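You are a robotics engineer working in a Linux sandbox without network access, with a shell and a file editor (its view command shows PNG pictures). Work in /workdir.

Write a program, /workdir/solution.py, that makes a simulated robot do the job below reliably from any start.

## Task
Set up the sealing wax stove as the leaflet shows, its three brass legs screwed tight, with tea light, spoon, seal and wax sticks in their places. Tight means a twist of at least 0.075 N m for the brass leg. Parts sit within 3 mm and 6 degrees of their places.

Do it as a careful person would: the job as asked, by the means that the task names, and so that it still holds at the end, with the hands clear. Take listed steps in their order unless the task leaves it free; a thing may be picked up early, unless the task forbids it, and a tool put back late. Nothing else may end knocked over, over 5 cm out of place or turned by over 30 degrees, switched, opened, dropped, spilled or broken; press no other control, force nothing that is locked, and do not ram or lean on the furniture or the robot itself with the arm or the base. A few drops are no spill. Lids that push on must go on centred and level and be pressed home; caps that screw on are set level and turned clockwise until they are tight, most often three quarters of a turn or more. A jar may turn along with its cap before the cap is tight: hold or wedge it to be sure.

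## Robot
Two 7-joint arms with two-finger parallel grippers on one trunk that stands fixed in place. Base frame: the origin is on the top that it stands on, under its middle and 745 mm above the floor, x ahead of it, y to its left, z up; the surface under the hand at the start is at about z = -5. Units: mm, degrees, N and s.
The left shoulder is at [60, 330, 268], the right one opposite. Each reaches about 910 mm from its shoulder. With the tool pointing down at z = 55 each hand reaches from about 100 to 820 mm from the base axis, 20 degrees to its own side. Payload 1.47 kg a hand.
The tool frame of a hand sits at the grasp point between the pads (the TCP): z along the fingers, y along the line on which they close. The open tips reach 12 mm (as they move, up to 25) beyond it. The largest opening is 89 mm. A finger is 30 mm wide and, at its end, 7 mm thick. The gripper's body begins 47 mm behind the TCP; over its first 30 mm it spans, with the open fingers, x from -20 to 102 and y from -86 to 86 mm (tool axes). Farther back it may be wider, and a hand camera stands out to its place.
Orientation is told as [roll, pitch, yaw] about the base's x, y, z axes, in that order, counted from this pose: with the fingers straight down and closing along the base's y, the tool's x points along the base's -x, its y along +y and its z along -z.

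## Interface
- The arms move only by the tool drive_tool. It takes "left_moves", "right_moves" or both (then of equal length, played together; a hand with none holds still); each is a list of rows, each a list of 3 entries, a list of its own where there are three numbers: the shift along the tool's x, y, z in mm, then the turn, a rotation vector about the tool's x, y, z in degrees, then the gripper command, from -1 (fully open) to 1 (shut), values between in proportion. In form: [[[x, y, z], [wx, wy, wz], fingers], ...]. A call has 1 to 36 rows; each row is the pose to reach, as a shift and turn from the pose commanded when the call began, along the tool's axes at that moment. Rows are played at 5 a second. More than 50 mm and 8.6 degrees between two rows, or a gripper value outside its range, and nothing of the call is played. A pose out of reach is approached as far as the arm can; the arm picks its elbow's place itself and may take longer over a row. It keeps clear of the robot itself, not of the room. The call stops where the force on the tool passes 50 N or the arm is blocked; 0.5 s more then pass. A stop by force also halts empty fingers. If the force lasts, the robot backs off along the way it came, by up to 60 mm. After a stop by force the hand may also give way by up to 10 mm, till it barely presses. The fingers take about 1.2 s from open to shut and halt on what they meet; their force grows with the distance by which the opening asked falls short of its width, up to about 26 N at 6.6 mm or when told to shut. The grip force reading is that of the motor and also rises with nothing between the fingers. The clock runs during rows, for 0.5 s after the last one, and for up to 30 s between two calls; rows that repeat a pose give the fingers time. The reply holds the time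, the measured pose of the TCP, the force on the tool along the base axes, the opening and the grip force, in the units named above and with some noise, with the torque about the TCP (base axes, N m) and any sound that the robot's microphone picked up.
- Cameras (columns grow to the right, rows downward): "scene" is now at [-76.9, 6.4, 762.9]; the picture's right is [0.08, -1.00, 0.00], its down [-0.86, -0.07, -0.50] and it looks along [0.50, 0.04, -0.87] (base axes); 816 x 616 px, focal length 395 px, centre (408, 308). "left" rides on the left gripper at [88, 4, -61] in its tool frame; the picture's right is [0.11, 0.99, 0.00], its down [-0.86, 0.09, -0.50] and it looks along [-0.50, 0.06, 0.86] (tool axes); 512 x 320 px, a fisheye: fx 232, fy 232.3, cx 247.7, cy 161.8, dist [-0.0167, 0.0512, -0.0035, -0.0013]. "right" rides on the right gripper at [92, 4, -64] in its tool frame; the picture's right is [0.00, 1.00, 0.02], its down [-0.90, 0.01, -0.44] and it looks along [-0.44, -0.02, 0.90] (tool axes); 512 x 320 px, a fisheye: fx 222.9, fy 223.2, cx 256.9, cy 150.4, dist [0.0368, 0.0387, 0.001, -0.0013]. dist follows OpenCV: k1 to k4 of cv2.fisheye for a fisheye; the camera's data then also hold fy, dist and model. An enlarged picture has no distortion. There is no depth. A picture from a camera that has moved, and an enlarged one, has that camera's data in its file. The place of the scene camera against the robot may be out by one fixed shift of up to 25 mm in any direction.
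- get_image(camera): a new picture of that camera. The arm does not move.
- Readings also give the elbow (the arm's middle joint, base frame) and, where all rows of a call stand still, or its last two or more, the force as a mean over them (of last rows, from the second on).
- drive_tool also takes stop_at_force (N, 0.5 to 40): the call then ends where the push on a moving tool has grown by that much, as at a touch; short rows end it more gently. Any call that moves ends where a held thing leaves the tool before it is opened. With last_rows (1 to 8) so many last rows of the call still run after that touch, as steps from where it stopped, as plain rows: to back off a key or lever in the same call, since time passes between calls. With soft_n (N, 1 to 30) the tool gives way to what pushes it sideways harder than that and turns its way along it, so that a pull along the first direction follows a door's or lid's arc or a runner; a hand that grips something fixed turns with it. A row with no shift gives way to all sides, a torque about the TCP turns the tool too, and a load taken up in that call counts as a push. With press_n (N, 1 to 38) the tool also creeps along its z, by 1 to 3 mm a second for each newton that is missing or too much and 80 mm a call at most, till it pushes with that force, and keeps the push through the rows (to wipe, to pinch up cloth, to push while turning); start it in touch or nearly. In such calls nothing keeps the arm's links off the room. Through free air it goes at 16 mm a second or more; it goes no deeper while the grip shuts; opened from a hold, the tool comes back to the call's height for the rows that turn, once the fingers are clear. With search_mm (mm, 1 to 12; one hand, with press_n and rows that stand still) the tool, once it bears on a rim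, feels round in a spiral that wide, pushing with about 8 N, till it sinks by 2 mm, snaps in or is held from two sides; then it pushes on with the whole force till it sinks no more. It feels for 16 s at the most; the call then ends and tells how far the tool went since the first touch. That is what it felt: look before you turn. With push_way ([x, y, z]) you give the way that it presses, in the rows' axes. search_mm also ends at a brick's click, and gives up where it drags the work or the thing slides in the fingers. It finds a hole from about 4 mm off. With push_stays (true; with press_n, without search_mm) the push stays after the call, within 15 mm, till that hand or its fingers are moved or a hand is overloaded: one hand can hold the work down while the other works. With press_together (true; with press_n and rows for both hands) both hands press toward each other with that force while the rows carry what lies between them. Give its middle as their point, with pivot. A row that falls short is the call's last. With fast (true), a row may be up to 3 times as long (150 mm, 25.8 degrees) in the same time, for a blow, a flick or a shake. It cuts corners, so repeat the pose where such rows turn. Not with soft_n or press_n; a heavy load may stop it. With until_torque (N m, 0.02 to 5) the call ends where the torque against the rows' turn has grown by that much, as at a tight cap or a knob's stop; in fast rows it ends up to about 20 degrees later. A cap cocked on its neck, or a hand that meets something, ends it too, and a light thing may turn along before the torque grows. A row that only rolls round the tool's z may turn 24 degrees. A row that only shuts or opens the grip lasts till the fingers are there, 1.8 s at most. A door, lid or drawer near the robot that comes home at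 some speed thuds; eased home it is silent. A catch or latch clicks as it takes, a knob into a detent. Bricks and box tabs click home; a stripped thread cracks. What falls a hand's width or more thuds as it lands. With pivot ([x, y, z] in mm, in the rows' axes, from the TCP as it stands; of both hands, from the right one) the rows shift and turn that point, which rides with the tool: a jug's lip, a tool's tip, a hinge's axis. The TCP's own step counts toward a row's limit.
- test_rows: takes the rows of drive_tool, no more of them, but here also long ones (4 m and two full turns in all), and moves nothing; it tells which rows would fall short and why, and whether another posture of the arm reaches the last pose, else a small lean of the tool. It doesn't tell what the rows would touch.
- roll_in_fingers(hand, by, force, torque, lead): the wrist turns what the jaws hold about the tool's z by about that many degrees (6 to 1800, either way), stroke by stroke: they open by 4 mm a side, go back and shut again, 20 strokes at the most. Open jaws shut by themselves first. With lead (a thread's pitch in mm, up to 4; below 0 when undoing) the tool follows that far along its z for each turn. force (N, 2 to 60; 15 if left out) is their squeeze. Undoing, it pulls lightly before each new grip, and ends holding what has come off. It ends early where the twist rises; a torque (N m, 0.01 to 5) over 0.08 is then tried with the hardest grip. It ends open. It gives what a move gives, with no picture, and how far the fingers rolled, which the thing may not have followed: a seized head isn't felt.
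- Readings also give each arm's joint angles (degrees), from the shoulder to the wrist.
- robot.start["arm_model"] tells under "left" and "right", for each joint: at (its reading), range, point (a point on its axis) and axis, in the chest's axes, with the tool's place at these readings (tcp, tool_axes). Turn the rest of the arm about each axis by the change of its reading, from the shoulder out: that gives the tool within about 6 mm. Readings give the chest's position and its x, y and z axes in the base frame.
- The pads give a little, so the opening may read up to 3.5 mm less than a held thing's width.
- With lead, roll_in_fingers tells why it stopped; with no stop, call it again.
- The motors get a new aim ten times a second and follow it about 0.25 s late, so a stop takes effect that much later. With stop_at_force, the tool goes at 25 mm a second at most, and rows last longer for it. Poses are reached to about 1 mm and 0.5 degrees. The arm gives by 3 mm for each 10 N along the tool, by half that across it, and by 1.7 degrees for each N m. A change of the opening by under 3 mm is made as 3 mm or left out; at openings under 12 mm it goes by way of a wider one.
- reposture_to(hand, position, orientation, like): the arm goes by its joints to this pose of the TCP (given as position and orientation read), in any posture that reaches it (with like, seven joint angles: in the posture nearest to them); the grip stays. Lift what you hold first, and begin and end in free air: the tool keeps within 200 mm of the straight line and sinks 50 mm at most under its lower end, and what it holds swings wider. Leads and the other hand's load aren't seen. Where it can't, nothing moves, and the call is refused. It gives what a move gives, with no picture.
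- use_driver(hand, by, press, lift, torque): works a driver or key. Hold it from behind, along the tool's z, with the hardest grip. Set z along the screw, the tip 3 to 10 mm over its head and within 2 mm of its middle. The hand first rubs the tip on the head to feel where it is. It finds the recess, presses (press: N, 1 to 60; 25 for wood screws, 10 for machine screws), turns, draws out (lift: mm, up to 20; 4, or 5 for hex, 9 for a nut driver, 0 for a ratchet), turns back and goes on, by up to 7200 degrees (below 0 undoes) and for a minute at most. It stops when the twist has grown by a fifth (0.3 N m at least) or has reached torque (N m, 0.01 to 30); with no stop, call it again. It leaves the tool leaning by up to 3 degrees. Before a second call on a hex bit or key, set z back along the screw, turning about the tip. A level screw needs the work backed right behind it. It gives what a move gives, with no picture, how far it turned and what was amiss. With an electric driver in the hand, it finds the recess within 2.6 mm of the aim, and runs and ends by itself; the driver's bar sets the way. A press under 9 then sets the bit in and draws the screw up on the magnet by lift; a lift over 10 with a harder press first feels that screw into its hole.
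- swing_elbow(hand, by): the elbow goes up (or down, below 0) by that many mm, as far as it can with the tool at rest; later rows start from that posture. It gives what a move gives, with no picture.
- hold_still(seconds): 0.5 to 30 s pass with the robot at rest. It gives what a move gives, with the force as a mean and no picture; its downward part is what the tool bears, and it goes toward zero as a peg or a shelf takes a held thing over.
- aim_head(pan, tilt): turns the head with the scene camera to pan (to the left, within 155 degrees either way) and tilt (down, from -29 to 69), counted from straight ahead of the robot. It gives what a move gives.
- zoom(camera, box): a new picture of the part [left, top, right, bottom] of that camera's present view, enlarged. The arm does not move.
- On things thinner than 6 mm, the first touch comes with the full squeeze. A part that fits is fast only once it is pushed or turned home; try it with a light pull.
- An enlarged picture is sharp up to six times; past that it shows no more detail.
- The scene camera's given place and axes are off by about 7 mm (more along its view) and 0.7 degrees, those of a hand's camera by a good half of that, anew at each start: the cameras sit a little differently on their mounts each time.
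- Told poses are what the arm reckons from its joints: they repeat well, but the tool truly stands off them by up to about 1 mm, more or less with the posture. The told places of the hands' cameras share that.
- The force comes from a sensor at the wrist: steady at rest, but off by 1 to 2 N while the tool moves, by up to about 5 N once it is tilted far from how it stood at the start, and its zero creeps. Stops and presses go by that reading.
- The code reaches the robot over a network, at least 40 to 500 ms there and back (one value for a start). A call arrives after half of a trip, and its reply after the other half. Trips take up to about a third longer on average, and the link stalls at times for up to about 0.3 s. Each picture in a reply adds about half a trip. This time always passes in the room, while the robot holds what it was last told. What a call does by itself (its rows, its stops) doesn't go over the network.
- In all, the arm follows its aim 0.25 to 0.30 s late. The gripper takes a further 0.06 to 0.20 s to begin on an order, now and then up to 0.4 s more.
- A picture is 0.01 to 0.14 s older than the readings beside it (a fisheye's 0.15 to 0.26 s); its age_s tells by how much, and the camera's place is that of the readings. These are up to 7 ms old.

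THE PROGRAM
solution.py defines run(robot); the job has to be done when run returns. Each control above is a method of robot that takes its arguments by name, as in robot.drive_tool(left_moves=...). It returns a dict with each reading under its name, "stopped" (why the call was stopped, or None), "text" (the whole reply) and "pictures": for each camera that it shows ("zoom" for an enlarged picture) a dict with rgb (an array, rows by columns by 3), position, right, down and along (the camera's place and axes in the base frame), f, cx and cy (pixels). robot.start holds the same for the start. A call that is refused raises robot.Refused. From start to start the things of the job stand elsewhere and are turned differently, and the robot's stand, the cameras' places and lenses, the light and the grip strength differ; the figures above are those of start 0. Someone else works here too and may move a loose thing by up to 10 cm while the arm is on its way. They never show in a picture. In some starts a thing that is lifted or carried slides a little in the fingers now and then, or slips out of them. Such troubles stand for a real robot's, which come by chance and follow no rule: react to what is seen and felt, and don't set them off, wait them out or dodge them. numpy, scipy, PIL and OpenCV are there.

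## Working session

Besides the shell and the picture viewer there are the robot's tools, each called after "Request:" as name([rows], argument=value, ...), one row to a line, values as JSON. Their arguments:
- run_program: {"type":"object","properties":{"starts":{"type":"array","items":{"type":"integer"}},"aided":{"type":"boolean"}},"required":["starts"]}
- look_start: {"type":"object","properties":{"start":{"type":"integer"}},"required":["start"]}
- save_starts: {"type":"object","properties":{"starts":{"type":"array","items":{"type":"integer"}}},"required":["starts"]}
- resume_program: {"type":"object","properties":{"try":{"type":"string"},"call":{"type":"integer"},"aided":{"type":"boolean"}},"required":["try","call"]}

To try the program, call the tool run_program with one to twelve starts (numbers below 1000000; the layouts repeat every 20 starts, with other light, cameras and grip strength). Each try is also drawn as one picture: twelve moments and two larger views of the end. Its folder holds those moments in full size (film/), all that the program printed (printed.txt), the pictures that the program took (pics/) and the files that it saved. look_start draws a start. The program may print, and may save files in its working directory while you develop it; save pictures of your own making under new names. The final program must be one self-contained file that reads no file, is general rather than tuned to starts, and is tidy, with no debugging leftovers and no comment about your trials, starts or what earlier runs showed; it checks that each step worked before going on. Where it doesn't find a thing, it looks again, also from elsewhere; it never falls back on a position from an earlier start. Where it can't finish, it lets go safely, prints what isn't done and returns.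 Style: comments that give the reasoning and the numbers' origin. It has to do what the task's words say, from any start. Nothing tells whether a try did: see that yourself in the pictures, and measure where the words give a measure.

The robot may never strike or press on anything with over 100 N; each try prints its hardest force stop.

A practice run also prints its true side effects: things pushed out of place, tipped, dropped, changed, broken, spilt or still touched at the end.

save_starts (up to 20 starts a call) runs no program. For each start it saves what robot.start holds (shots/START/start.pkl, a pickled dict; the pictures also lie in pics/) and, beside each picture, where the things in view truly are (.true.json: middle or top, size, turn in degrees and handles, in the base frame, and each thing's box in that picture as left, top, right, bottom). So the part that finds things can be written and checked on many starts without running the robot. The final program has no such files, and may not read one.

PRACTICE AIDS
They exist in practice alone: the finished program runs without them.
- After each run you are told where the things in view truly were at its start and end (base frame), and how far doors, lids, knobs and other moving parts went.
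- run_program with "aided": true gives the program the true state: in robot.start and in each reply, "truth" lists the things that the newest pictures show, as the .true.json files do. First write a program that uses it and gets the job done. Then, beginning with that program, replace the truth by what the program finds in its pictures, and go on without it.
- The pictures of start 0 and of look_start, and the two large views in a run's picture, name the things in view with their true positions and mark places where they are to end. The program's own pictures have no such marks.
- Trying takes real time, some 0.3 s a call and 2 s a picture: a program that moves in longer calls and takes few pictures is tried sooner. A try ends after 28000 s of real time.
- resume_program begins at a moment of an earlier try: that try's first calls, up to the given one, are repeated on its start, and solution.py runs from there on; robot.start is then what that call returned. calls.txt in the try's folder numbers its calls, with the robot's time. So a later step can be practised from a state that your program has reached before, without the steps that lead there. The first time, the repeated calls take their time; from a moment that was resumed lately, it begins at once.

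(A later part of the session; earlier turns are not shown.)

```bash
cd /workdir && ls && wc -l src/*.py exp/*.py && cat src/kin.py src/body.py src/room.py
```

```text
dev.py
exp
mont.py
pics
runs
shots
solution.py
src
start0
t1.py
t2.py
t3.py
t4.py
t5.py
t6.py
t7.py
t8.py
truecam.py
  213 src/arm.py
   52 src/body.py
  125 src/kin.py
   71 src/room.py
  111 src/view.py
   29 exp/basic.py
   29 exp/e1.py
   24 exp/e2.py
   30 exp/e3.py
   41 exp/tb.py
  725 total
import numpy as np
import cv2
from scipy.spatial.transform import Rotation

X, Y, Z = np.eye(3)


def unit(v):
    v = np.asarray(v, float)
    return v / np.linalg.norm(v, axis=-1, keepdims=True)


def rot(axis, degrees):
    """Rotation matrices about one axis, for one angle or an array of them."""
    x, y, z = unit(axis)
    k = np.array([[0, -z, y], [z, 0, -x], [-y, x, 0]])
    a = np.radians(np.asarray(degrees, float))[..., None, None]
    return np.eye(3) + np.sin(a) * k + (1 - np.cos(a)) * (k @ k)


def rotvec(matrix):
    return Rotation.from_matrix(matrix).as_rotvec(degrees=True)


def from_rotvec(vector):
    return Rotation.from_rotvec(vector, degrees=True).as_matrix()


def pose(position=(0, 0, 0), axes=np.eye(3)):
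    t = np.eye(4)
    t[:3, :3], t[:3, 3] = axes, position
    return t


def apply(t, points):
    return np.asarray(points, float) @ t[:3, :3].T + t[:3, 3]


def shifted(t, by):
    return pose(t[:3, 3] + by, t[:3, :3])


def wrap(degrees, period=360):
    return (degrees + period / 2) % period - period / 2


inv = np.linalg.inv
DOWN = np.diag([-1.0, 1.0, -1.0])  # the tool's axes at orientation [0, 0, 0]


def axes_of(orientation):
    return Rotation.from_euler("xyz", orientation, degrees=True).as_matrix() @ DOWN


def orientation_of(axes):
    return Rotation.from_matrix(axes @ DOWN).as_euler("xyz", degrees=True)


class Chain:
    """Kinematics of one arm, taken from robot.start["arm_model"] and wound back to all joints at zero."""

    def __init__(self, start, hand):
        model = start["arm_model"][hand]
        t = pose(start["chest position"], np.array(start["chest axes"]).T)
        self.point, self.axis = [], []
        for point, axis, reading in zip(model["point"], model["axis"], model["at"]):
            self.point.append(apply(t, point))
            self.axis.append(np.round(t[:3, :3] @ axis))
            back = rot(axis, -reading)
            t = t @ pose(point - back @ point, back)
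        self.tool = t @ pose(model["tcp"], np.array(model["tool_axes"]).T)
        self.low, self.high = np.array(model["range"]).T

    def joint(self, i, angles):
        t = np.zeros(np.shape(angles) + (4, 4))
        t[..., :3, :3] = rot(self.axis[i], angles)
        t[..., :3, 3] = self.point[i] - t[..., :3, :3] @ self.point[i]
        t[..., 3, 3] = 1
        return t

    def links(self, q):
        """How each of the seven links has moved from its place at zero, for joint angles q (..., 7)."""
        q = np.asarray(q, float)
        moves = [self.joint(0, q[..., 0])]
        for i in range(1, 7):
            moves.append(moves[-1] @ self.joint(i, q[..., i]))
        return moves

    def forward(self, q):
        return self.links(q)[-1] @ self.tool

    def postures(self, target, step=8.0, spare=8.0):
        """The joint angles that give the tool's pose, about step degrees apart, by a sweep of the last joint.

        The first three axes meet in the shoulder and the fifth and sixth in the wrist, so the distance between
        these two points fixes the elbow, and the shoulder's bearing from the wrist fixes joints five and six.
        """
        shoulder, elbow, wrist = self.point[0], self.point[3], self.point[4]
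        sign = self.axis[0][2]
        q7 = np.arange(self.low[6] + spare, self.high[6] - spare, 0.5)
        sixth = target @ inv(self.tool) @ self.joint(6, -q7)
        home = shoulder - (sixth[:, :3, :3] @ wrist + sixth[:, :3, 3])
        upper, fore = shoulder - elbow, wrist - elbow
        a, b = np.linalg.norm(upper), np.linalg.norm(fore)
        found = []
        with np.errstate(invalid="ignore"):
            inner = np.arccos((a * a + b * b - (home**2).sum(1)) / (2 * a * b))
            q4 = np.degrees(np.arctan2(upper[0], upper[2]) - np.arctan2(fore[0], fore[2]) - inner) % 360
            in4 = rot(Y, -q4) @ upper - fore
            in6 = np.einsum("nji,nj->ni", sixth[:, :3, :3], home)
            swing = np.arccos(in4[:, 2] / np.hypot(in6[:, 0], in6[:, 2]))
        for branch in (swing, -swing):
            q6 = np.degrees(branch - np.arctan2(in6[:, 0], in6[:, 2]))
            in5 = np.einsum("nij,nj->ni", rot(Y, q6), in6)
            q5 = np.degrees(np.arctan2(in4[:, 1], in4[:, 0]) - np.arctan2(in5[:, 1], in5[:, 0]))
            r = sixth[:, :3, :3] @ rot(Y, -q6) @ rot(Z, -q5) @ rot(Y, -q4)
            q1 = np.degrees(np.arctan2(r[:, 1, 2], r[:, 0, 2]))
            q2 = np.degrees(np.arctan2(np.hypot(r[:, 0, 2], r[:, 1, 2]), r[:, 2, 2]))
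            q3 = np.degrees(np.arctan2(r[:, 2, 1], -r[:, 2, 0]))
            for half, lean in ((0, q2), (180, -q2)):
                found.append(np.stack([sign * q1 + half, lean, sign * q3 + half, q4, sign * q5, q6, q7], 1))
        q = wrap(np.concatenate(found))
        q = q[((q >= self.low + spare) & (q <= self.high - spare)).all(1)]
        way = np.cumsum(np.linalg.norm(np.diff(q, axis=0, prepend=q[:1]), axis=1))
        return q[np.unique(way // step, return_index=True)[1]]


def beads(a, b, radius, gap=None):
    """Spheres [x, y, z, radius] in a row from a to b."""
    a, b = np.array(a, float), np.array(b, float)
    n = int(np.ceil(np.linalg.norm(b - a) / (gap or radius))) + 1
    return np.c_[np.linspace(a, b, n), np.full(n, radius)]


# The right arm at zero as spheres round its shoulder, by link; the left arm is its mirror image. The joints' places
# are those of arm_model, the radii and the housings that bulge to one side were measured in the scene picture.
LINK_SPHERES = {
    0: np.r_[beads((0, 0, -215), (0, 0, 0), 50), beads((0, 40, 0), (0, 90, 0), 52)],
    1: np.r_[beads((0, 100, 40), (0, 95, 90), 44), beads((0, 60, 110), (0, 0, 125), 50), [[0, 0, 175, 48]]],
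    2: beads((10, 0, 215), (52, 0, 293), 50),
    3: np.r_[beads((52, -40, 293), (52, -90, 293), 50), beads((30, -95, 320), (-25, -92, 385), 44),
             beads((-25, -45, 385), (-25, 0, 385), 48), [[-25, 0, 440, 44]]],
    4: np.r_[beads((-25, 0, 490), (-25, -5, 535), 42), beads((-25, -45, 560), (-25, -65, 635), 40)],
    5: np.r_[beads((-25, 0, 635), (-101, 0, 635), 44), [[-101, 0, 670, 42]]],
}


def tip_reach(opening):
    """How far the finger tips stand beyond the TCP: they swing on 55 mm links, 12 mm when open, 25 at most."""
    return np.sqrt(55.0**2 - (opening / 2 - 9) ** 2) - 29.9


def hand_spheres(opening):
    """The gripper as spheres in the tool frame: finger plates with their ribs, knuckles, body and camera."""
    tip, half = tip_reach(opening), opening / 2
    side = [beads((-12.5, half + 3.5, z), (12.5, half + 3.5, z), 3.5, 6.3) for z in (tip - 3.5, tip - 9)]
    side += [beads((x, half + 3.5, tip - 15), (x, half + 3.5, tip - 38), 3.5, 6) for x in (-12.5, 12.5)]
    side += [beads((0, half + 7, tip - 14), (0, half + 7, tip - 36), 7)]
    side += [beads((x, half + 12, tip - 47), (x, half + 26, tip - 61), 11) for x in (-6, 6)]
    side += [[[0, 42 + 0.7 * half, -55 - 0.3 * half, 15], [0, 45 + 0.3 * half, -80, 14]]]
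    side += [beads((x, 8, -60), (x, 36, -60), 14) for x in (-7, 7)] + [[[0, 26, -80, 29], [0, 18, -108, 36]]]
    side = np.concatenate(side)
    middle = [beads((0, 0, -135), (0, 0, -185), 41), [[0, -44, -157, 14], [0, 44, -157, 14]],
              [[96, 3, -75, 25]], beads((40, 0, -108), (80, 3, -85), 10, 16)]
    return np.concatenate([side, side * [1, -1, 1, 1]] + middle)


def carried(moves, spheres):
    """Spheres (n, 4) moved by each of the transforms (..., 4, 4)."""
    centres = np.einsum("...ij,nj->...ni", moves[..., :3, :3], spheres[:, :3]) + moves[..., None, :3, 3]
    return np.concatenate([centres, np.broadcast_to(spheres[:, 3:], centres.shape[:-1] + (1,))], -1)


def arm_spheres(chain, q, first=0):
    moves = chain.links(q)
    mirror, shoulder = [1, chain.axis[0][2], 1, 1], np.r_[chain.point[0], 0]
    return np.concatenate([carried(moves[i], s * mirror + shoulder) for i, s in LINK_SPHERES.items() if i >= first], -2)


class Solid:
    """A box, or with round_=True a cylinder along z, that lies between two corners in some frame."""

    def __init__(self, frame, low, high, round_=False):
        low, high = np.array(low, float), np.array(high, float)
        self.frame, self.half, self.round = frame @ pose((low + high) / 2), (high - low) / 2, round_
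        self.extent = np.abs(self.frame[:3, :3]) @ self.half

    def distance(self, points):
        local = (points - self.frame[:3, 3]) @ self.frame[:3, :3]
        if self.round:
            out = np.stack([np.hypot(local[..., 0], local[..., 1]), np.abs(local[..., 2])], -1) - self.half[1:]
        else:
            out = np.abs(local) - self.half
        return np.linalg.norm(np.maximum(out, 0), axis=-1) + np.minimum(out.max(-1), 0)

    def corners(self, grow=0.0):
        outline = rot(Z, np.arange(0, 360, 20)) @ X if self.round else rot(Z, [0, 90, 180, 270]) @ [1, 1, 0]
        return apply(self.frame, np.r_[outline - Z, outline + Z] * (self.half + grow))


def drum(frame, radius, bottom, top, at=(0, 0)):
    return Solid(frame, (at[0] - radius, at[1] - radius, bottom), (at[0] + radius, at[1] + radius, top), True)


FAR = 40.0  # more room than this counts as free


def gaps(spheres, solids):
    """For each sphere (..., 4), its distance to the nearest solid."""
    flat = spheres.reshape(-1, 4)
    least = np.full(len(flat), FAR)
    low, high = (flat[:, :3] - flat[:, 3:] - FAR).T.copy(), (flat[:, :3] + flat[:, 3:] + FAR).T.copy()
    for solid in solids:
        a, b = solid.frame[:3, 3] - solid.extent, solid.frame[:3, 3] + solid.extent
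        near = np.flatnonzero(((low < b[:, None]) & (high > a[:, None])).all(0))
        if len(near):
            least[near] = np.minimum(least[near], solid.distance(flat[near, :3]) - flat[near, 3])
    return least.reshape(spheres.shape[:-1])


def sphere_gap(a, b):
    """The least distance between two sets of spheres, (..., n, 4) and (..., m, 4)."""
    p, q = a[..., :3], b[..., :3]
    square = (p * p).sum(-1)[..., None] + (q * q).sum(-1)[..., None, :] - 2 * p @ np.swapaxes(q, -1, -2)
    return (np.sqrt(np.abs(square)) - a[..., 3:] - b[..., None, :, 3]).min((-1, -2))


# The robot's fixed parts, as the hand cameras show them: the camera mast's foot, neck, cross block and leaning
# pole, the head, and the arms' foot plates and flanges.
MAST = [
    drum(pose(), 56, -15, 58), drum(pose(), 36, 58, 90), Solid(pose(), (-128, -30, 88), (78, 30, 112)),
    drum(pose((-12, 0, 110), rot(Y, -14)), 22, 0, 680), Solid(pose(), (-220, -70, 700), (-50, 70, 840)),
]
FEET = [solid for y in (-330, 330) for solid in (
    Solid(pose((60, y, 0)), (-75, -75, -15), (75, 75, 2)), drum(pose(), 64, 0, 14, (60, y)))]


def walls(board):
    """The corner of the room in which the bench stands, round the middle of the project board's top.

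    The board is fixed on the bench: the side wall is 615 mm to its right, the back wall 370 mm behind it, with a
    shelf high up. The leaflet leans back by 30 degrees from 166 mm behind; it may stand further to either side.
    """
    return [
        Solid(board, (612, -2000, -100), (900, 600, 2000)), Solid(board, (-2000, 365, -100), (900, 600, 2000)),
        Solid(board, (-700, 120, 620), (900, 600, 2000)),
        Solid(board @ pose((0, 166, -12), rot(X, -28)), (-300, 0, -100), (300, 200, 305)),
    ]
```

```bash
cd /workdir && cat src/arm.py src/view.py
```

```text
class Trouble(Exception):
    """A step did not work out; the caller looks again and has another go."""


class Dropped(Trouble):
    """What the hand held has left it."""


WIDE = 88.7
# The gripper's command against the opening that it gives.
OPENINGS, COMMANDS = [0, 7.9, 12.8, 22.0, 44.8, 66.8, WIDE], [1, 0.8, 0.7, 0.5, 0, -0.5, -1]
LINK_MARGIN = 14.0  # the links' spheres are good to about 10 mm, and the arm lands a few degrees off a posture asked
OWN_MARGIN = 28.0  # below this the robot may itself refuse a posture
TRAVEL_MARGIN = 22.0
REST = np.array([0.0, -25, 0, 125, 0, 80, 0])  # hand high and straight ahead of its shoulder, beside the board


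class Arm:
    """One arm: what it was last told, how much room it has, and moves that keep it clear of everything known."""

    def __init__(self, bench, hand):
        self.bench, self.hand = bench, hand
        self.chain = Chain(bench.robot.start, hand)
        self.aim = self.measured()
        self.command = -1.0
        self.held, self.grip = None, None  # the thing in the fingers and its pose in the tool frame
        self.rng = np.random.default_rng(0)

    def read(self, name):
        return np.array(self.bench.readings[f"{self.hand}_{name}"], float)

    def measured(self):
        return pose(self.read("position"), axes_of(self.read("orientation")))

    @property
    def q(self):
        return self.read("joint angles")

    @property
    def opening(self):
        return float(self.read("grip_width"))

    @property
    def other(self):
        return next(arm for arm in self.bench.arms if arm is not self)

    def shape(self):
        """The hand and its load as spheres in the tool frame."""
        load = [carried(self.grip, self.held.spheres())] if self.held else []
        return np.concatenate([hand_spheres(self.opening)] + load)

    def spheres(self):
        return np.r_[arm_spheres(self.chain, self.q), carried(self.measured(), hand_spheres(self.opening))]

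    def spheres_at_rest(self):
        return np.r_[arm_spheres(self.chain, REST), carried(self.chain.forward(REST), hand_spheres(WIDE))]

    def own_room(self, q, shape, other):
        """In postures q, the room from wrist and hand to the own shoulder, and from this arm to the other."""
        links = np.concatenate([arm_spheres(self.chain, q), carried(self.chain.forward(q), shape[shape[:, 3] > 6])], 1)
        ends = np.cumsum([len(spheres) for spheres in LINK_SPHERES.values()])
        return np.minimum(sphere_gap(links[:, ends[3]:], links[:, :ends[1]]), sphere_gap(links[:, ends[0]:], other))

    def link_room(self, q, shape, solids, other):
        """The room that the links have to spare in postures q."""
        return np.minimum(gaps(arm_spheres(self.chain, q, 1), solids).min(1) - LINK_MARGIN,
                          self.own_room(q, shape, other) - OWN_MARGIN)

    def posture_for(self, poses, shape, solids):
        """(cost, q): the best posture at the first pose from which the arm can run straight through the others."""
        first = self.chain.postures(poses[0], 10.0, 8.0)
        first = now = first[(np.abs(first[:, [2, 4]]) < [100, 130]).all(1)]
        room, jump = np.full(len(first), FAR), np.zeros(len(first))
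        other = self.other.spheres_at_rest()
        for i, target in enumerate(poses):
            if i:
                options = self.chain.postures(target, 3.0, 5.0)
                if not len(options):
                    return None
                apart = np.linalg.norm(now[:, None] - options, axis=-1)
                now, jump = options[apart.argmin(1)], np.maximum(jump, apart.min(1))
            if not len(now):
                return None
            room = np.minimum(room, self.link_room(now, shape, solids, other))
        # Elbow up, wrist untwisted and away from its straight (singular) state, and room to spare.
        cost = (np.abs(first[:, 2]) + 0.4 * np.abs(first[:, 4]) + 3 * np.clip(20 - now[:, 5], 0, 25)
                + 3 * np.maximum(0, 50 - now[:, 3]) + np.maximum(0, np.abs(first[:, 0] - 40) - 70)
                + 4 * np.maximum(0, 15 - room) + jump)
        cost[(room < 0) | (jump > 60)] = np.inf
        return (cost.min(), first[cost.argmin()]) if np.isfinite(cost.min()) else None

    def path_to(self, goal, level=False):
        """Postures that lead to the goal by straight runs in joint space (two random trees, then short cuts).

        With level, what is upright in the hand now stays so within 20 degrees.
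        """
        shape, solids, other = self.shape(), self.bench.solids(but=self.held), self.other.spheres()
        up = self.measured()[2, :3]
        ends = np.array([self.q, goal])

        def room(q):
            tool = self.chain.forward(q)
            return np.stack([self.link_room(q, shape, solids, other),
                             gaps(carried(tool, shape), solids).min(1) - TRAVEL_MARGIN,
                             100 * level * (tool[:, 2, :3] @ up - np.cos(np.radians(20)))], 1)

        # An end may itself be tight (the arm can start close to the wall): near it, no tighter will do.
        short = np.minimum(room(ends) - 0.5, 0)

        def free(a, b):
            q = np.linspace(a, b, int(np.abs((b - a) * [1, 1, 1, 1, 0.6, 0.6, 0.3]).max() / 1.5) + 2)
            nearness = np.clip(1.2 - np.linalg.norm((q[:, None] - ends)[..., :6], axis=-1) / 25, 0, 1)
            return bool((room(q) >= (nearness[..., None] * short).min(1)).all())

        if free(*ends):
            return [goal]
        low = np.maximum(np.minimum(ends.min(0), REST) - 35, self.chain.low + 8)
        high = np.minimum(np.maximum(ends.max(0), REST) + 35, self.chain.high - 8)
        trees = [[[ends[0]]], [[ends[1]]]]
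        for i in range(400):
            sample = self.rng.uniform(low, high)
            if i % 3 < 2:  # mostly postures with the hand high and pointing down
                sample[1:6] = REST[1:6] + self.rng.uniform(-20, 25) * np.array([1, 0, -1, 0, 0])
                sample[[3, 5]] += self.rng.uniform(-10, 15) * np.array([1, -1])
            met = []
            for tree in trees:
                branch = min(tree, key=lambda b: np.linalg.norm((b[-1] - sample)[:6]))
                if free(branch[-1], sample):
                    tree.append(branch + [sample])
                    met.append(tree[-1])
                elif free(branch[-1], 0.7 * branch[-1] + 0.3 * sample):
                    tree.append(branch + [0.7 * branch[-1] + 0.3 * sample])
            if len(met) == 2:
                way, path, at = met[0] + met[1][-2::-1], [], 0
                while at < len(way) - 1:
                    at = next(j for j in range(len(way) - 1, at, -1) if j == at + 1 or free(way[at], way[j]))
                    path.append(way[at])
                return path
        raise Trouble(f"no clear way for the {self.hand} arm")

    def travel(self, goal, target=None, level=False):
        """Go through free air to a posture; target is the tool's exact pose there.

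        reposture_to keeps the elbow on the plan, but where it dislikes a posture, or at the shoulder's singular
        state, it picks another one and a way there that nobody checked. So it gets only short, roomy pieces;
        drive_tool does the others, and the way is planned anew whenever the links have strayed from it.
        """
        target = self.chain.forward(goal) if target is None else target
        path = self.path_to(goal, level)
        for _ in range(60):
            start, shape = self.q, hand_spheres(self.opening)
            pieces = np.ceil(np.abs((path[0] - start) / [45, 45, 45, 45, 60, 60, 170]).max() + 1e-6)
            run = np.linspace(start, start + (path[0] - start) / pieces, 12)
            body = np.concatenate([arm_spheres(self.chain, run, 1), carried(self.chain.forward(run), shape)], 1)
            roomy = (min(self.own_room(run, shape, self.other.spheres()).min(), gaps(body, MAST + FEET).min()) > 38
                     and abs(run[-1, 1]) > 7 and abs(run[-1, 5]) > 10)
            if not roomy:
                pieces = np.ceil(np.abs((path[0] - start) / [30, 30, 30, 30, 40, 40, 50]).max() + 1e-6)
            q = start + (path[0] - start) / pieces
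            path = path[1:] if pieces == 1 else path
            if roomy:
                self.aim = self.chain.forward(q) if path else target
                reply = self.call("reposture_to", hand=self.hand, position=self.aim[:3, 3].tolist(),
                                  orientation=orientation_of(self.aim[:3, :3]).tolist(), like=q.tolist())
            else:
                track = list(self.chain.forward(np.linspace(start, q, min(int(np.abs(q - start).sum() / 5) + 3, 35))))
                reply = self.play(track[1:] + ([] if path else [target]))
            if reply["stopped"]:
                raise Trouble(reply["stopped"])
            if np.linalg.norm((self.measured() - self.aim)[:3, 3]) > 6:
                raise Trouble(f"the {self.hand} arm fell short")
            if not path:
                return
            if np.abs(arm_spheres(self.chain, self.q, 2) - arm_spheres(self.chain, q, 2)).max() > 8:
                path = self.path_to(goal, level)
        raise Trouble(f"the {self.hand} arm does not keep to its way")

    def rest(self):
        if np.abs(self.q - REST)[:6].max() > 8:
            self.travel(np.r_[REST[:6], np.clip(self.q[6], -150, 150)])

    def call(self, name, **arguments):
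        try:
            reply = self.bench.call(name, **arguments)
        except Trouble:
            self.aim = self.measured()
            raise
        if reply["stopped"]:
            self.aim = self.measured()
        return reply

    def drive(self, target=None, opening=None, step=15.0, turn=6.0, settle=1, **options):
        """Move straight to the target, by at most step mm and turn degrees a row, and stay for settle rows."""
        target = self.aim if target is None else target
        if opening is not None:
            self.command = float(np.interp(opening, OPENINGS, COMMANDS))
        change = inv(self.aim) @ target
        shift, spin = change[:3, 3], rotvec(change[:3, :3])
        n = int(np.clip(np.ceil(max(np.linalg.norm(shift) / step, np.linalg.norm(spin) / turn)), 1, 36 - settle))
        parts = np.minimum(np.arange(1, n + settle + 1) / n, 1)
        return self.play([self.aim @ pose(shift * k, from_rotvec(spin * k)) for k in parts], **options)

    def play(self, poses, **options):
        """One drive_tool call with a row for each pose."""
        changes = inv(self.aim) @ np.array(poses)
        rows = [[t[:3, 3].tolist(), rotvec(t[:3, :3]).tolist(), self.command] for t in changes]
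        self.aim = poses[-1]
        reply = self.call("drive_tool", **{f"{self.hand}_moves": rows}, **options)
        if "press_n" in options or "soft_n" in options:
            self.aim = self.measured()
        return reply


class View:
    """An enlarged (pinhole) picture, with its camera's told pose and the correction found for that camera."""

    def __init__(self, picture, camera, mounts):
        self.rgb, self.camera, self.mounts = picture["rgb"], camera, mounts
        self.f, self.centre = picture["f"], np.array([picture["cx"], picture["cy"]]) - 0.5
        self.told = camera_pose(picture)
        # Logarithms make a colour's ratios the same in light and shadow; the offset quiets the grain in the dark.
        self.log = np.log(cv2.GaussianBlur(self.rgb.astype(np.float32), (0, 0), 0.8) + 6)

    @property
    def pose(self):
        return self.told @ self.mounts[self.camera]

    def project(self, points):
        t = self.pose
        local = (np.asarray(points, float) - t[:3, 3]) @ t[:3, :3]
        return self.centre + self.f * local[..., :2] / np.maximum(local[..., 2:], 1.0)

    def rays(self, pixels):
        flat = (np.asarray(pixels, float) - self.centre) / self.f
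        return np.concatenate([flat, np.ones_like(flat[..., :1])], -1) @ self.pose[:3, :3].T

    def on_level(self, pixels, height):
        eye, rays = self.pose[:3, 3], self.rays(pixels)
        return eye + rays * (height - eye[2]) / np.minimum(rays[..., 2:], -1e-3)

    def inside(self, pixels, border=2):
        return ((pixels >= border) & (pixels < np.array(self.rgb.shape[1::-1]) - 1 - border)).all(-1)

    def scale(self, point):
        """Pixels to the millimetre at a point."""
        return self.f / max((point - self.pose[:3, 3]) @ self.pose[:3, 2], 10)

    def edges(self, points, outward, reach, contrast):
        """Find the edge near each point: (pixels, normals, strengths).

        contrast turns the log colours along each normal into values that rise at the edge. That picks the edge;
        the plain colours then place it, as logarithms would shift a blurred edge toward its darker side.
        """
        pixels = self.project(points)
        normals = unit(self.project(points + 0.2 * outward) - pixels + 1e-9)

        def along(half):
            return pixels[:, None] + normals[:, None] * np.linspace(-half, half, 4 * half + 1)[:, None]

        reach = int(np.clip(reach, 3, 90))
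        offset, strength = strongest_step(contrast(sample(self.log, along(reach))), reach)
        pixels = pixels + normals * offset[:, None]
        colours = np.exp(sample(self.log, along(4)))
        change = colours[:, -4:].mean(1) - colours[:, :4].mean(1)
        pixels = pixels + normals * strongest_step((colours * change[:, None]).sum(-1), 4)[0][:, None]
        return pixels, normals, strength * self.inside(pixels)


def hidden(eye, points, spheres):
    """Which points have one of the spheres between them and the eye."""
    rays, centres = points - eye, spheres[:, :3] - eye
    along = np.clip(unit(rays) @ centres.T, 0, np.linalg.norm(rays, axis=1)[:, None])
    square = (centres**2).sum(1) - 2 * along * (unit(rays) @ centres.T) + along**2
    return ((square < spheres[:, 3] ** 2) & (np.linalg.norm(centres, axis=1) > spheres[:, 3] + 8)).any(1)


def sample(image, pixels):
    """The image's values at pixels (n, m, 2), between the pixel centres too."""
    return cv2.remap(image, pixels.astype(np.float32), None, cv2.INTER_LINEAR, borderMode=cv2.BORDER_REPLICATE)


def solve(residuals, x, steps=3):
    """A few Gauss-Newton steps; residuals(x) gives (misfits, priors), and misfits over 1 count ever less."""
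    x = np.array(x, float)
    for _ in range(steps):
        misfit, prior = residuals(x)
        now = np.r_[misfit, prior]
        weight = np.r_[1 / np.sqrt(1 + misfit**2), np.ones(len(prior))]
        slope = np.array([(np.concatenate(residuals(x + nudge)) - now) / 1e-3 for nudge in np.eye(len(x)) * 1e-3]).T
        x -= np.linalg.lstsq(slope * weight[:, None], now * weight, rcond=None)[0]
    return x


def strongest_step(profile, reach):
    """For each row of values taken at half-pixel steps from -reach to reach, where it rises most and by how much."""
    rise = profile[:, 4:] - profile[:, :-4]
    offsets = np.linspace(-reach, reach, profile.shape[1])[2:-2]
    k = np.clip((rise * np.exp(-0.5 * (offsets / reach) ** 2)).argmax(1), 1, len(offsets) - 2)
    before, peak, after = (rise[np.arange(len(k)), k + i] for i in (-1, 0, 1))
    between = np.clip((after - before) / np.maximum(4 * peak - 2 * before - 2 * after, 1e-6), -1, 1)
    return offsets[k] + between * (offsets[1] - offsets[0]), peak * (np.abs(between) < 1)


def camera_pose(picture):
    axes = np.array([picture["right"], picture["down"], picture["along"]]).T
    return pose(picture["position"], Rotation.from_matrix(axes).as_matrix())


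def zoom_box(lens, eye, centre, radius):
    """The box in a camera's plain picture that holds a ball; lens is a plain picture's data, eye the camera's pose."""
    middle = apply(inv(eye), centre)
    across = unit(np.cross(middle, Y))
    local = middle + radius * rot(middle, np.arange(0, 360, 30)) @ across
    flat = local[:, :2] / np.maximum(local[:, 2:], 1.0)
    if lens.get("model") == "fisheye":
        tangent = np.linalg.norm(flat, axis=1, keepdims=True)
        angle = np.arctan(tangent)
        flat = flat / tangent * angle * np.polyval(np.r_[lens["dist"][::-1], 1], angle**2)
    pixels = flat * lens["f"] + [lens["cx"], lens["cy"]]
    size = np.array(lens["rgb"].shape[1::-1])
    low, high = np.clip(pixels.min(0), 0, size - 30), np.clip(pixels.max(0), 30, size)
    return [int(v) for v in np.r_[low, np.maximum(high, low + 30)]]
```

```bash
cd /workdir && cat exp/tb.py exp/e3.py dev.py mont.py t8.py
```

```text
import pickle,time
np.set_printoptions(precision=1,suppress=True,linewidth=190)
LOG=open('log.txt','w')
def log(*a): print(*a,file=LOG,flush=True)
def P(x,y,z,r=0,p=0,w=0): return pose([x,y,z],axes_of([r,p,w]))
class TB:
    def __init__(s,robot):
        s.robot=robot; s.readings=dict(robot.start); s.arms=[Arm(s,'left'),Arm(s,'right')]
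        s.lens=robot.start['pictures']; s.truth=robot.start['truth']; s.T={t['name']:t for t in s.truth}
        b=s.T['green project board']; s.s=b['size'][0]/660
        s.board=pose([*b['centre'][:2],s.T['marble stove base']['foot_top_z'][0]],rot(Z,b['yaw']))
        s.eye={a.hand:inv(a.measured())@camera_pose(s.lens[a.hand]) for a in s.arms}
        s.pics=[]
    def solids(s,but=None):
        o=MAST+FEET+walls(s.board)+[Solid(s.board,(-2000,-2000,-200),(2000,2000,0))]
        for t in s.truth:
            if t['name'][:3] in('gre','lea') or 'foot_top_z' not in t: continue
            h=np.array(t['size'])/2 if t['tilt']<20 else np.full(3,max(t['size'])/2)
            o.append(Solid(pose([*t['centre'][:2],0],rot(Z,t['yaw'])),(-h[0],-h[1],-5),(h[0],h[1],t['foot_top_z'][1])))
        return o
    def call(s,name,**kw):
        try: r=getattr(s.robot,name)(**kw)
        except s.robot.Refused as e:
            log('REFUSED',name,kw,e); raise Trouble(str(e))
        s.readings.update(r)
        h=kw.get('hand') or ('left' if 'left_moves' in kw else 'right' if 'right_moves' in kw else None)
        if h and 'time_s' in r:
            extra=[l for l in r['text'].split('\n') if not l.startswith(('left_','right_','chest','head pan','time_s')) and 'joints allow' not in l]
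            log(name[:5],h[0],r['time_s'],r[h+'_position'],r[h+'_orientation'],'F',r[h+'_force'],r[h+'_torque'],'w',r[h+'_grip_width'],r[h+'_gripper_force'],'dq %.0f'%np.abs(np.array(r[h+'_joint angles'])-kw['like']).max() if 'like' in kw else '',extra or '')
        return r
    def look(s,cam,c,rad,tag=''):
        eye=camera_pose(s.lens['scene']) if cam=='scene' else s.arms[cam=='right'].measured()@s.eye[cam]
        r=s.call('zoom',camera=cam,box=zoom_box(s.lens[cam],eye,c,rad)); p=r['pictures']['zoom']
        s.pics.append(dict(tag=tag,cam=cam,pic=p,truth=r['truth'],readings={k:v for k,v in s.readings.items() if k.startswith(('left_','right_'))}))
        return r
    def save(s):
        pickle.dump(dict(start=s.robot.start,pics=s.pics),open('data.pkl','wb'))
    def goto(s,a,T):
        r=a.posture_for([T],a.shape(),s.solids())
        if r is None: raise Trouble('unreachable')
        a.travel(r[1],T)
def run(robot):
    b=TB(robot); L,R=b.arms; rng=np.random.default_rng(int(b.s*1e4))
    try:
        R.rest(); L.rest()
        b.call('hold_still',seconds=.5)
        b.look('scene',apply(b.board,[0,-50,0]),330,'wide')
        for x in (-260,0,260):
            for y in (-170,60): b.look('scene',apply(b.board,[x,y,20]),130,'tile')
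        base=apply(b.board,[0,-20,18])
        b.look('scene',base,95,'base')
        for a in b.arms:
            b.look(a.hand,apply(b.board,[-250 if a is L else 250,-100,0]),220,'restview')
        for a in b.arms:
            for yaw,z in ((0,100),(90,170),(180,100)) if a is L else ((0,100),(-90,170),(180,100)):
                try:
                    b.goto(a,P(base[0],base[1],base[2]+z,0,0,-yaw)); b.call('hold_still',seconds=.6); b.look(a.hand,base,115,'base')
                except Trouble as e: log('T',e)
            for t in b.truth:
                if t['name'][:3] in('gre','lea','mar') or (t['centre'][1]>0)!=(a is L): continue
                c=np.array(t['centre']); n=0
                for yaw in rng.uniform(0,360)+np.array([0,120,240,60,180,300]):
                    T=P(max(c[0],150),c[1],b.board[2,3]+115,0,0,yaw)@pose([-20,0,0])
                    if gaps(carried(T,a.shape()),b.solids()).min()<12: continue
                    try:
                        b.goto(a,T); b.call('hold_still',seconds=.5); b.look(a.hand,c,max(t['size'])/2+25,t['name']); n+=1
                    except Trouble as e: log('T',e)
                    if n==2: break
                if n<2: log('few',t['name'],n)
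            a.rest()
    finally: b.save()
import os
for f in 'kin body room arm view base things'.split():
    if os.path.exists(f'src/{f}.py'): exec(compile(open(f'src/{f}.py').read(),f'src/{f}.py','exec'))
import pickle,glob,re,sys,time
from mont import mont
np.set_printoptions(precision=2,suppress=True,linewidth=190)
def load(n): return pickle.load(open(glob.glob(f'runs/00[678]_start{100+n}/data.pkl')[0],'rb'))
def truth(d): return {t['name']:t for t in d['start']['truth']}
def dots(im,px,col=(0,0,255),k=1):
    for p in np.reshape(px,(-1,2)):
        if np.abs(p).max()<5000: cv2.circle(im,(int(round((p[0]+.5)*k-.5)),int(round((p[1]+.5)*k-.5))),0 if k==1 else 1,col,-1)
    return im
def bgr(v): return v.rgb[:,:,::-1].copy()
import sys, cv2, numpy as np
def mont(ims, cols, out, w=None, labels=None):
    ims=[cv2.imread(i) if isinstance(i,str) else i for i in ims]
    if w: ims=[cv2.resize(i,(w,int(i.shape[0]*w/i.shape[1])),interpolation=cv2.INTER_AREA if w<i.shape[1] else cv2.INTER_CUBIC) for i in ims]
    H=max(i.shape[0] for i in ims); W=max(i.shape[1] for i in ims)
    rows=(len(ims)+cols-1)//cols
    M=np.zeros((rows*H,cols*W,3),np.uint8)
    for k,i in enumerate(ims):
        if i.ndim==2: i=cv2.cvtColor(i,cv2.COLOR_GRAY2BGR)
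        M[k//cols*H:k//cols*H+i.shape[0],k%cols*W:k%cols*W+i.shape[1]]=i
        if labels: cv2.putText(M,str(labels[k]),(k%cols*W+4,k//cols*H+16),0,0.5,(0,255,255),1)
    cv2.imwrite(out,M)
if __name__=='__main__':
    f=sys.argv[4:]
    mont(f,int(sys.argv[2]),sys.argv[1],int(sys.argv[3]) or None,['/'.join(x.split('/')[-3::2]) for x in f])
from dev import *
names='L W H tx tr sx sy sr ax bx qy qh rz'.split()
G0=np.array([105,55,20,-47.5,22,78,-28.5,15.4,56,90,35,8.2,.3])
def model(g):
    L,W,H,tx,tr,sx,sy,sr,ax,bx,qy,qh,rz=g; P=[];N=[];K=[]
    for c,r,n in (((tx,0,rz),tr,60),((sx,sy,rz),sr,40)):
        d=rot(Z,np.arange(n)*360/n)@X; P.append(c+r*d);N.append(d);K+= [0]*n
    for R in rot(Z,[0,90,180,270]):
        for cx in (ax,bx):
            p=np.linspace([qh,-5.5,0],[qh,5.5,0],7)@R.T+[cx,qy,rz];P.append(p);N.append(np.tile(R@X,(7,1)));K+=[0]*7
        for z in (0,1):
            p=np.linspace([1,-.8,-z],[1,.8,-z],20)@R.T*[L,W,H];P.append(p);N.append(np.tile(R@X,(20,1)));K+=[1+z]*20
    return np.concatenate(P),np.concatenate(N),np.array(K)
def blob(v,z):
    g=((v.log[...,1]-v.log[...,0])>.22).astype(np.uint8); g=cv2.morphologyEx(g,cv2.MORPH_OPEN,np.ones((3,3)))
    k=int(v.f/np.linalg.norm(v.pose[:3,3]-[310,0,z])*20)
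    m=cv2.morphologyEx(1-g,cv2.MORPH_OPEN,cv2.getStructuringElement(2,(k,k)))
    best=[]
    for c in cv2.findContours(m,cv2.RETR_LIST,1)[0]:
        (x,y),(w,h),a=cv2.minAreaRect(v.on_level(c[:,0],z)[:,:2].astype('f4'))
        if w<h: w,h,a=h,w,a+90
        best.append((abs(w-205)+abs(h-113),x,y,wrap(a+90,180)-90))
    return min(best)
def calib(n,free=False,g0=G0):
    d=load(n); T=truth(d); s0=T['green project board']['size'][0]/660
    M={k:np.eye(4) for k in('left','right','scene')}
    V=[View(p['pic'],p['cam'],M) for p in d['pics'] if p['tag']=='base' and p['cam']!='scene']
    e,bx,by,yaw=blob(V[1],15)
    x=np.r_[bx,by,27,yaw,96,np.zeros(15),g0 if free else []]
    def setx(x):
        M['left']=pose(x[5:8],from_rotvec(x[8:11]));M['right']=pose(x[11:14],from_rotvec(x[14:17]))
        F=pose(x[:3],rot(Z,x[3])); P,N,K=model(x[20:] if free else g0)
        return {h:apply(F,P*x[4]/100)+k*x[17:20] for h,k in(('left',1),('right',-1))},N@F[:3,:3].T,K
    for it,reach in enumerate((16,10,5,3,2,1.5,1.5)):
        P,N,K=setx(x);obs=[]
        for v in V:
            p=P[v.camera]; facing=((v.pose[:3,3]-p)*N).sum(1)>0
            use=np.flatnonzero(((K==0)&(it>1))|((K==1)&~facing)|((K==2)&facing))
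            W=np.array([[-1,0,1],[-1,1,0],[-1,1,0]])[K[use]]
            eye=v.pose[:3,3]; out=unit(np.cross(np.cross(Z,N[use]),p[use]-eye)); out*=np.sign((out*N[use]).sum(1))[:,None]
            t,nn,w=v.edges(p[use],out,reach*v.scale(x[:3]),lambda c:(c*W[:,None]).sum(-1)); ok=w>.08
            obs.append((v,use[ok],t[ok],nn[ok],max(.5,reach*v.scale(x[:3])/6)))
        def res(x):
            P,_,_=setx(x)
            return np.concatenate([((v.project(P[v.camera][u])-t)*nn).sum(1)/sg for v,u,t,nn,sg in obs]),np.r_[(x[4]-100*s0)*300 if free else (x[4]-96)/3,x[5:17]/np.repeat([4,.4,4,.4],3)*3,x[17:20]*6,(x[20:]-g0)*(100 if it<4 else .1) if free else []]
        x=solve(res,x)
    r=res(x)[0]; b=T['marble stove base']
    print(n,'%.0f'%e,x[:4]-[*b['centre'][:2],b['foot_top_z'][0]+20*s0,b['yaw']],'ds %.2f'%(x[4]-100*s0),x[20:] if free else x[5:20].round(1),'%.2f'%(np.median(abs(r))*.5),len(V))
    return x
if __name__=='__main__':
    A=np.array([calib(n,True)[20:] for n in (0,3,5,8,13,17)]); print(dict(zip(names,np.median(A,0).round(2).tolist())))
```

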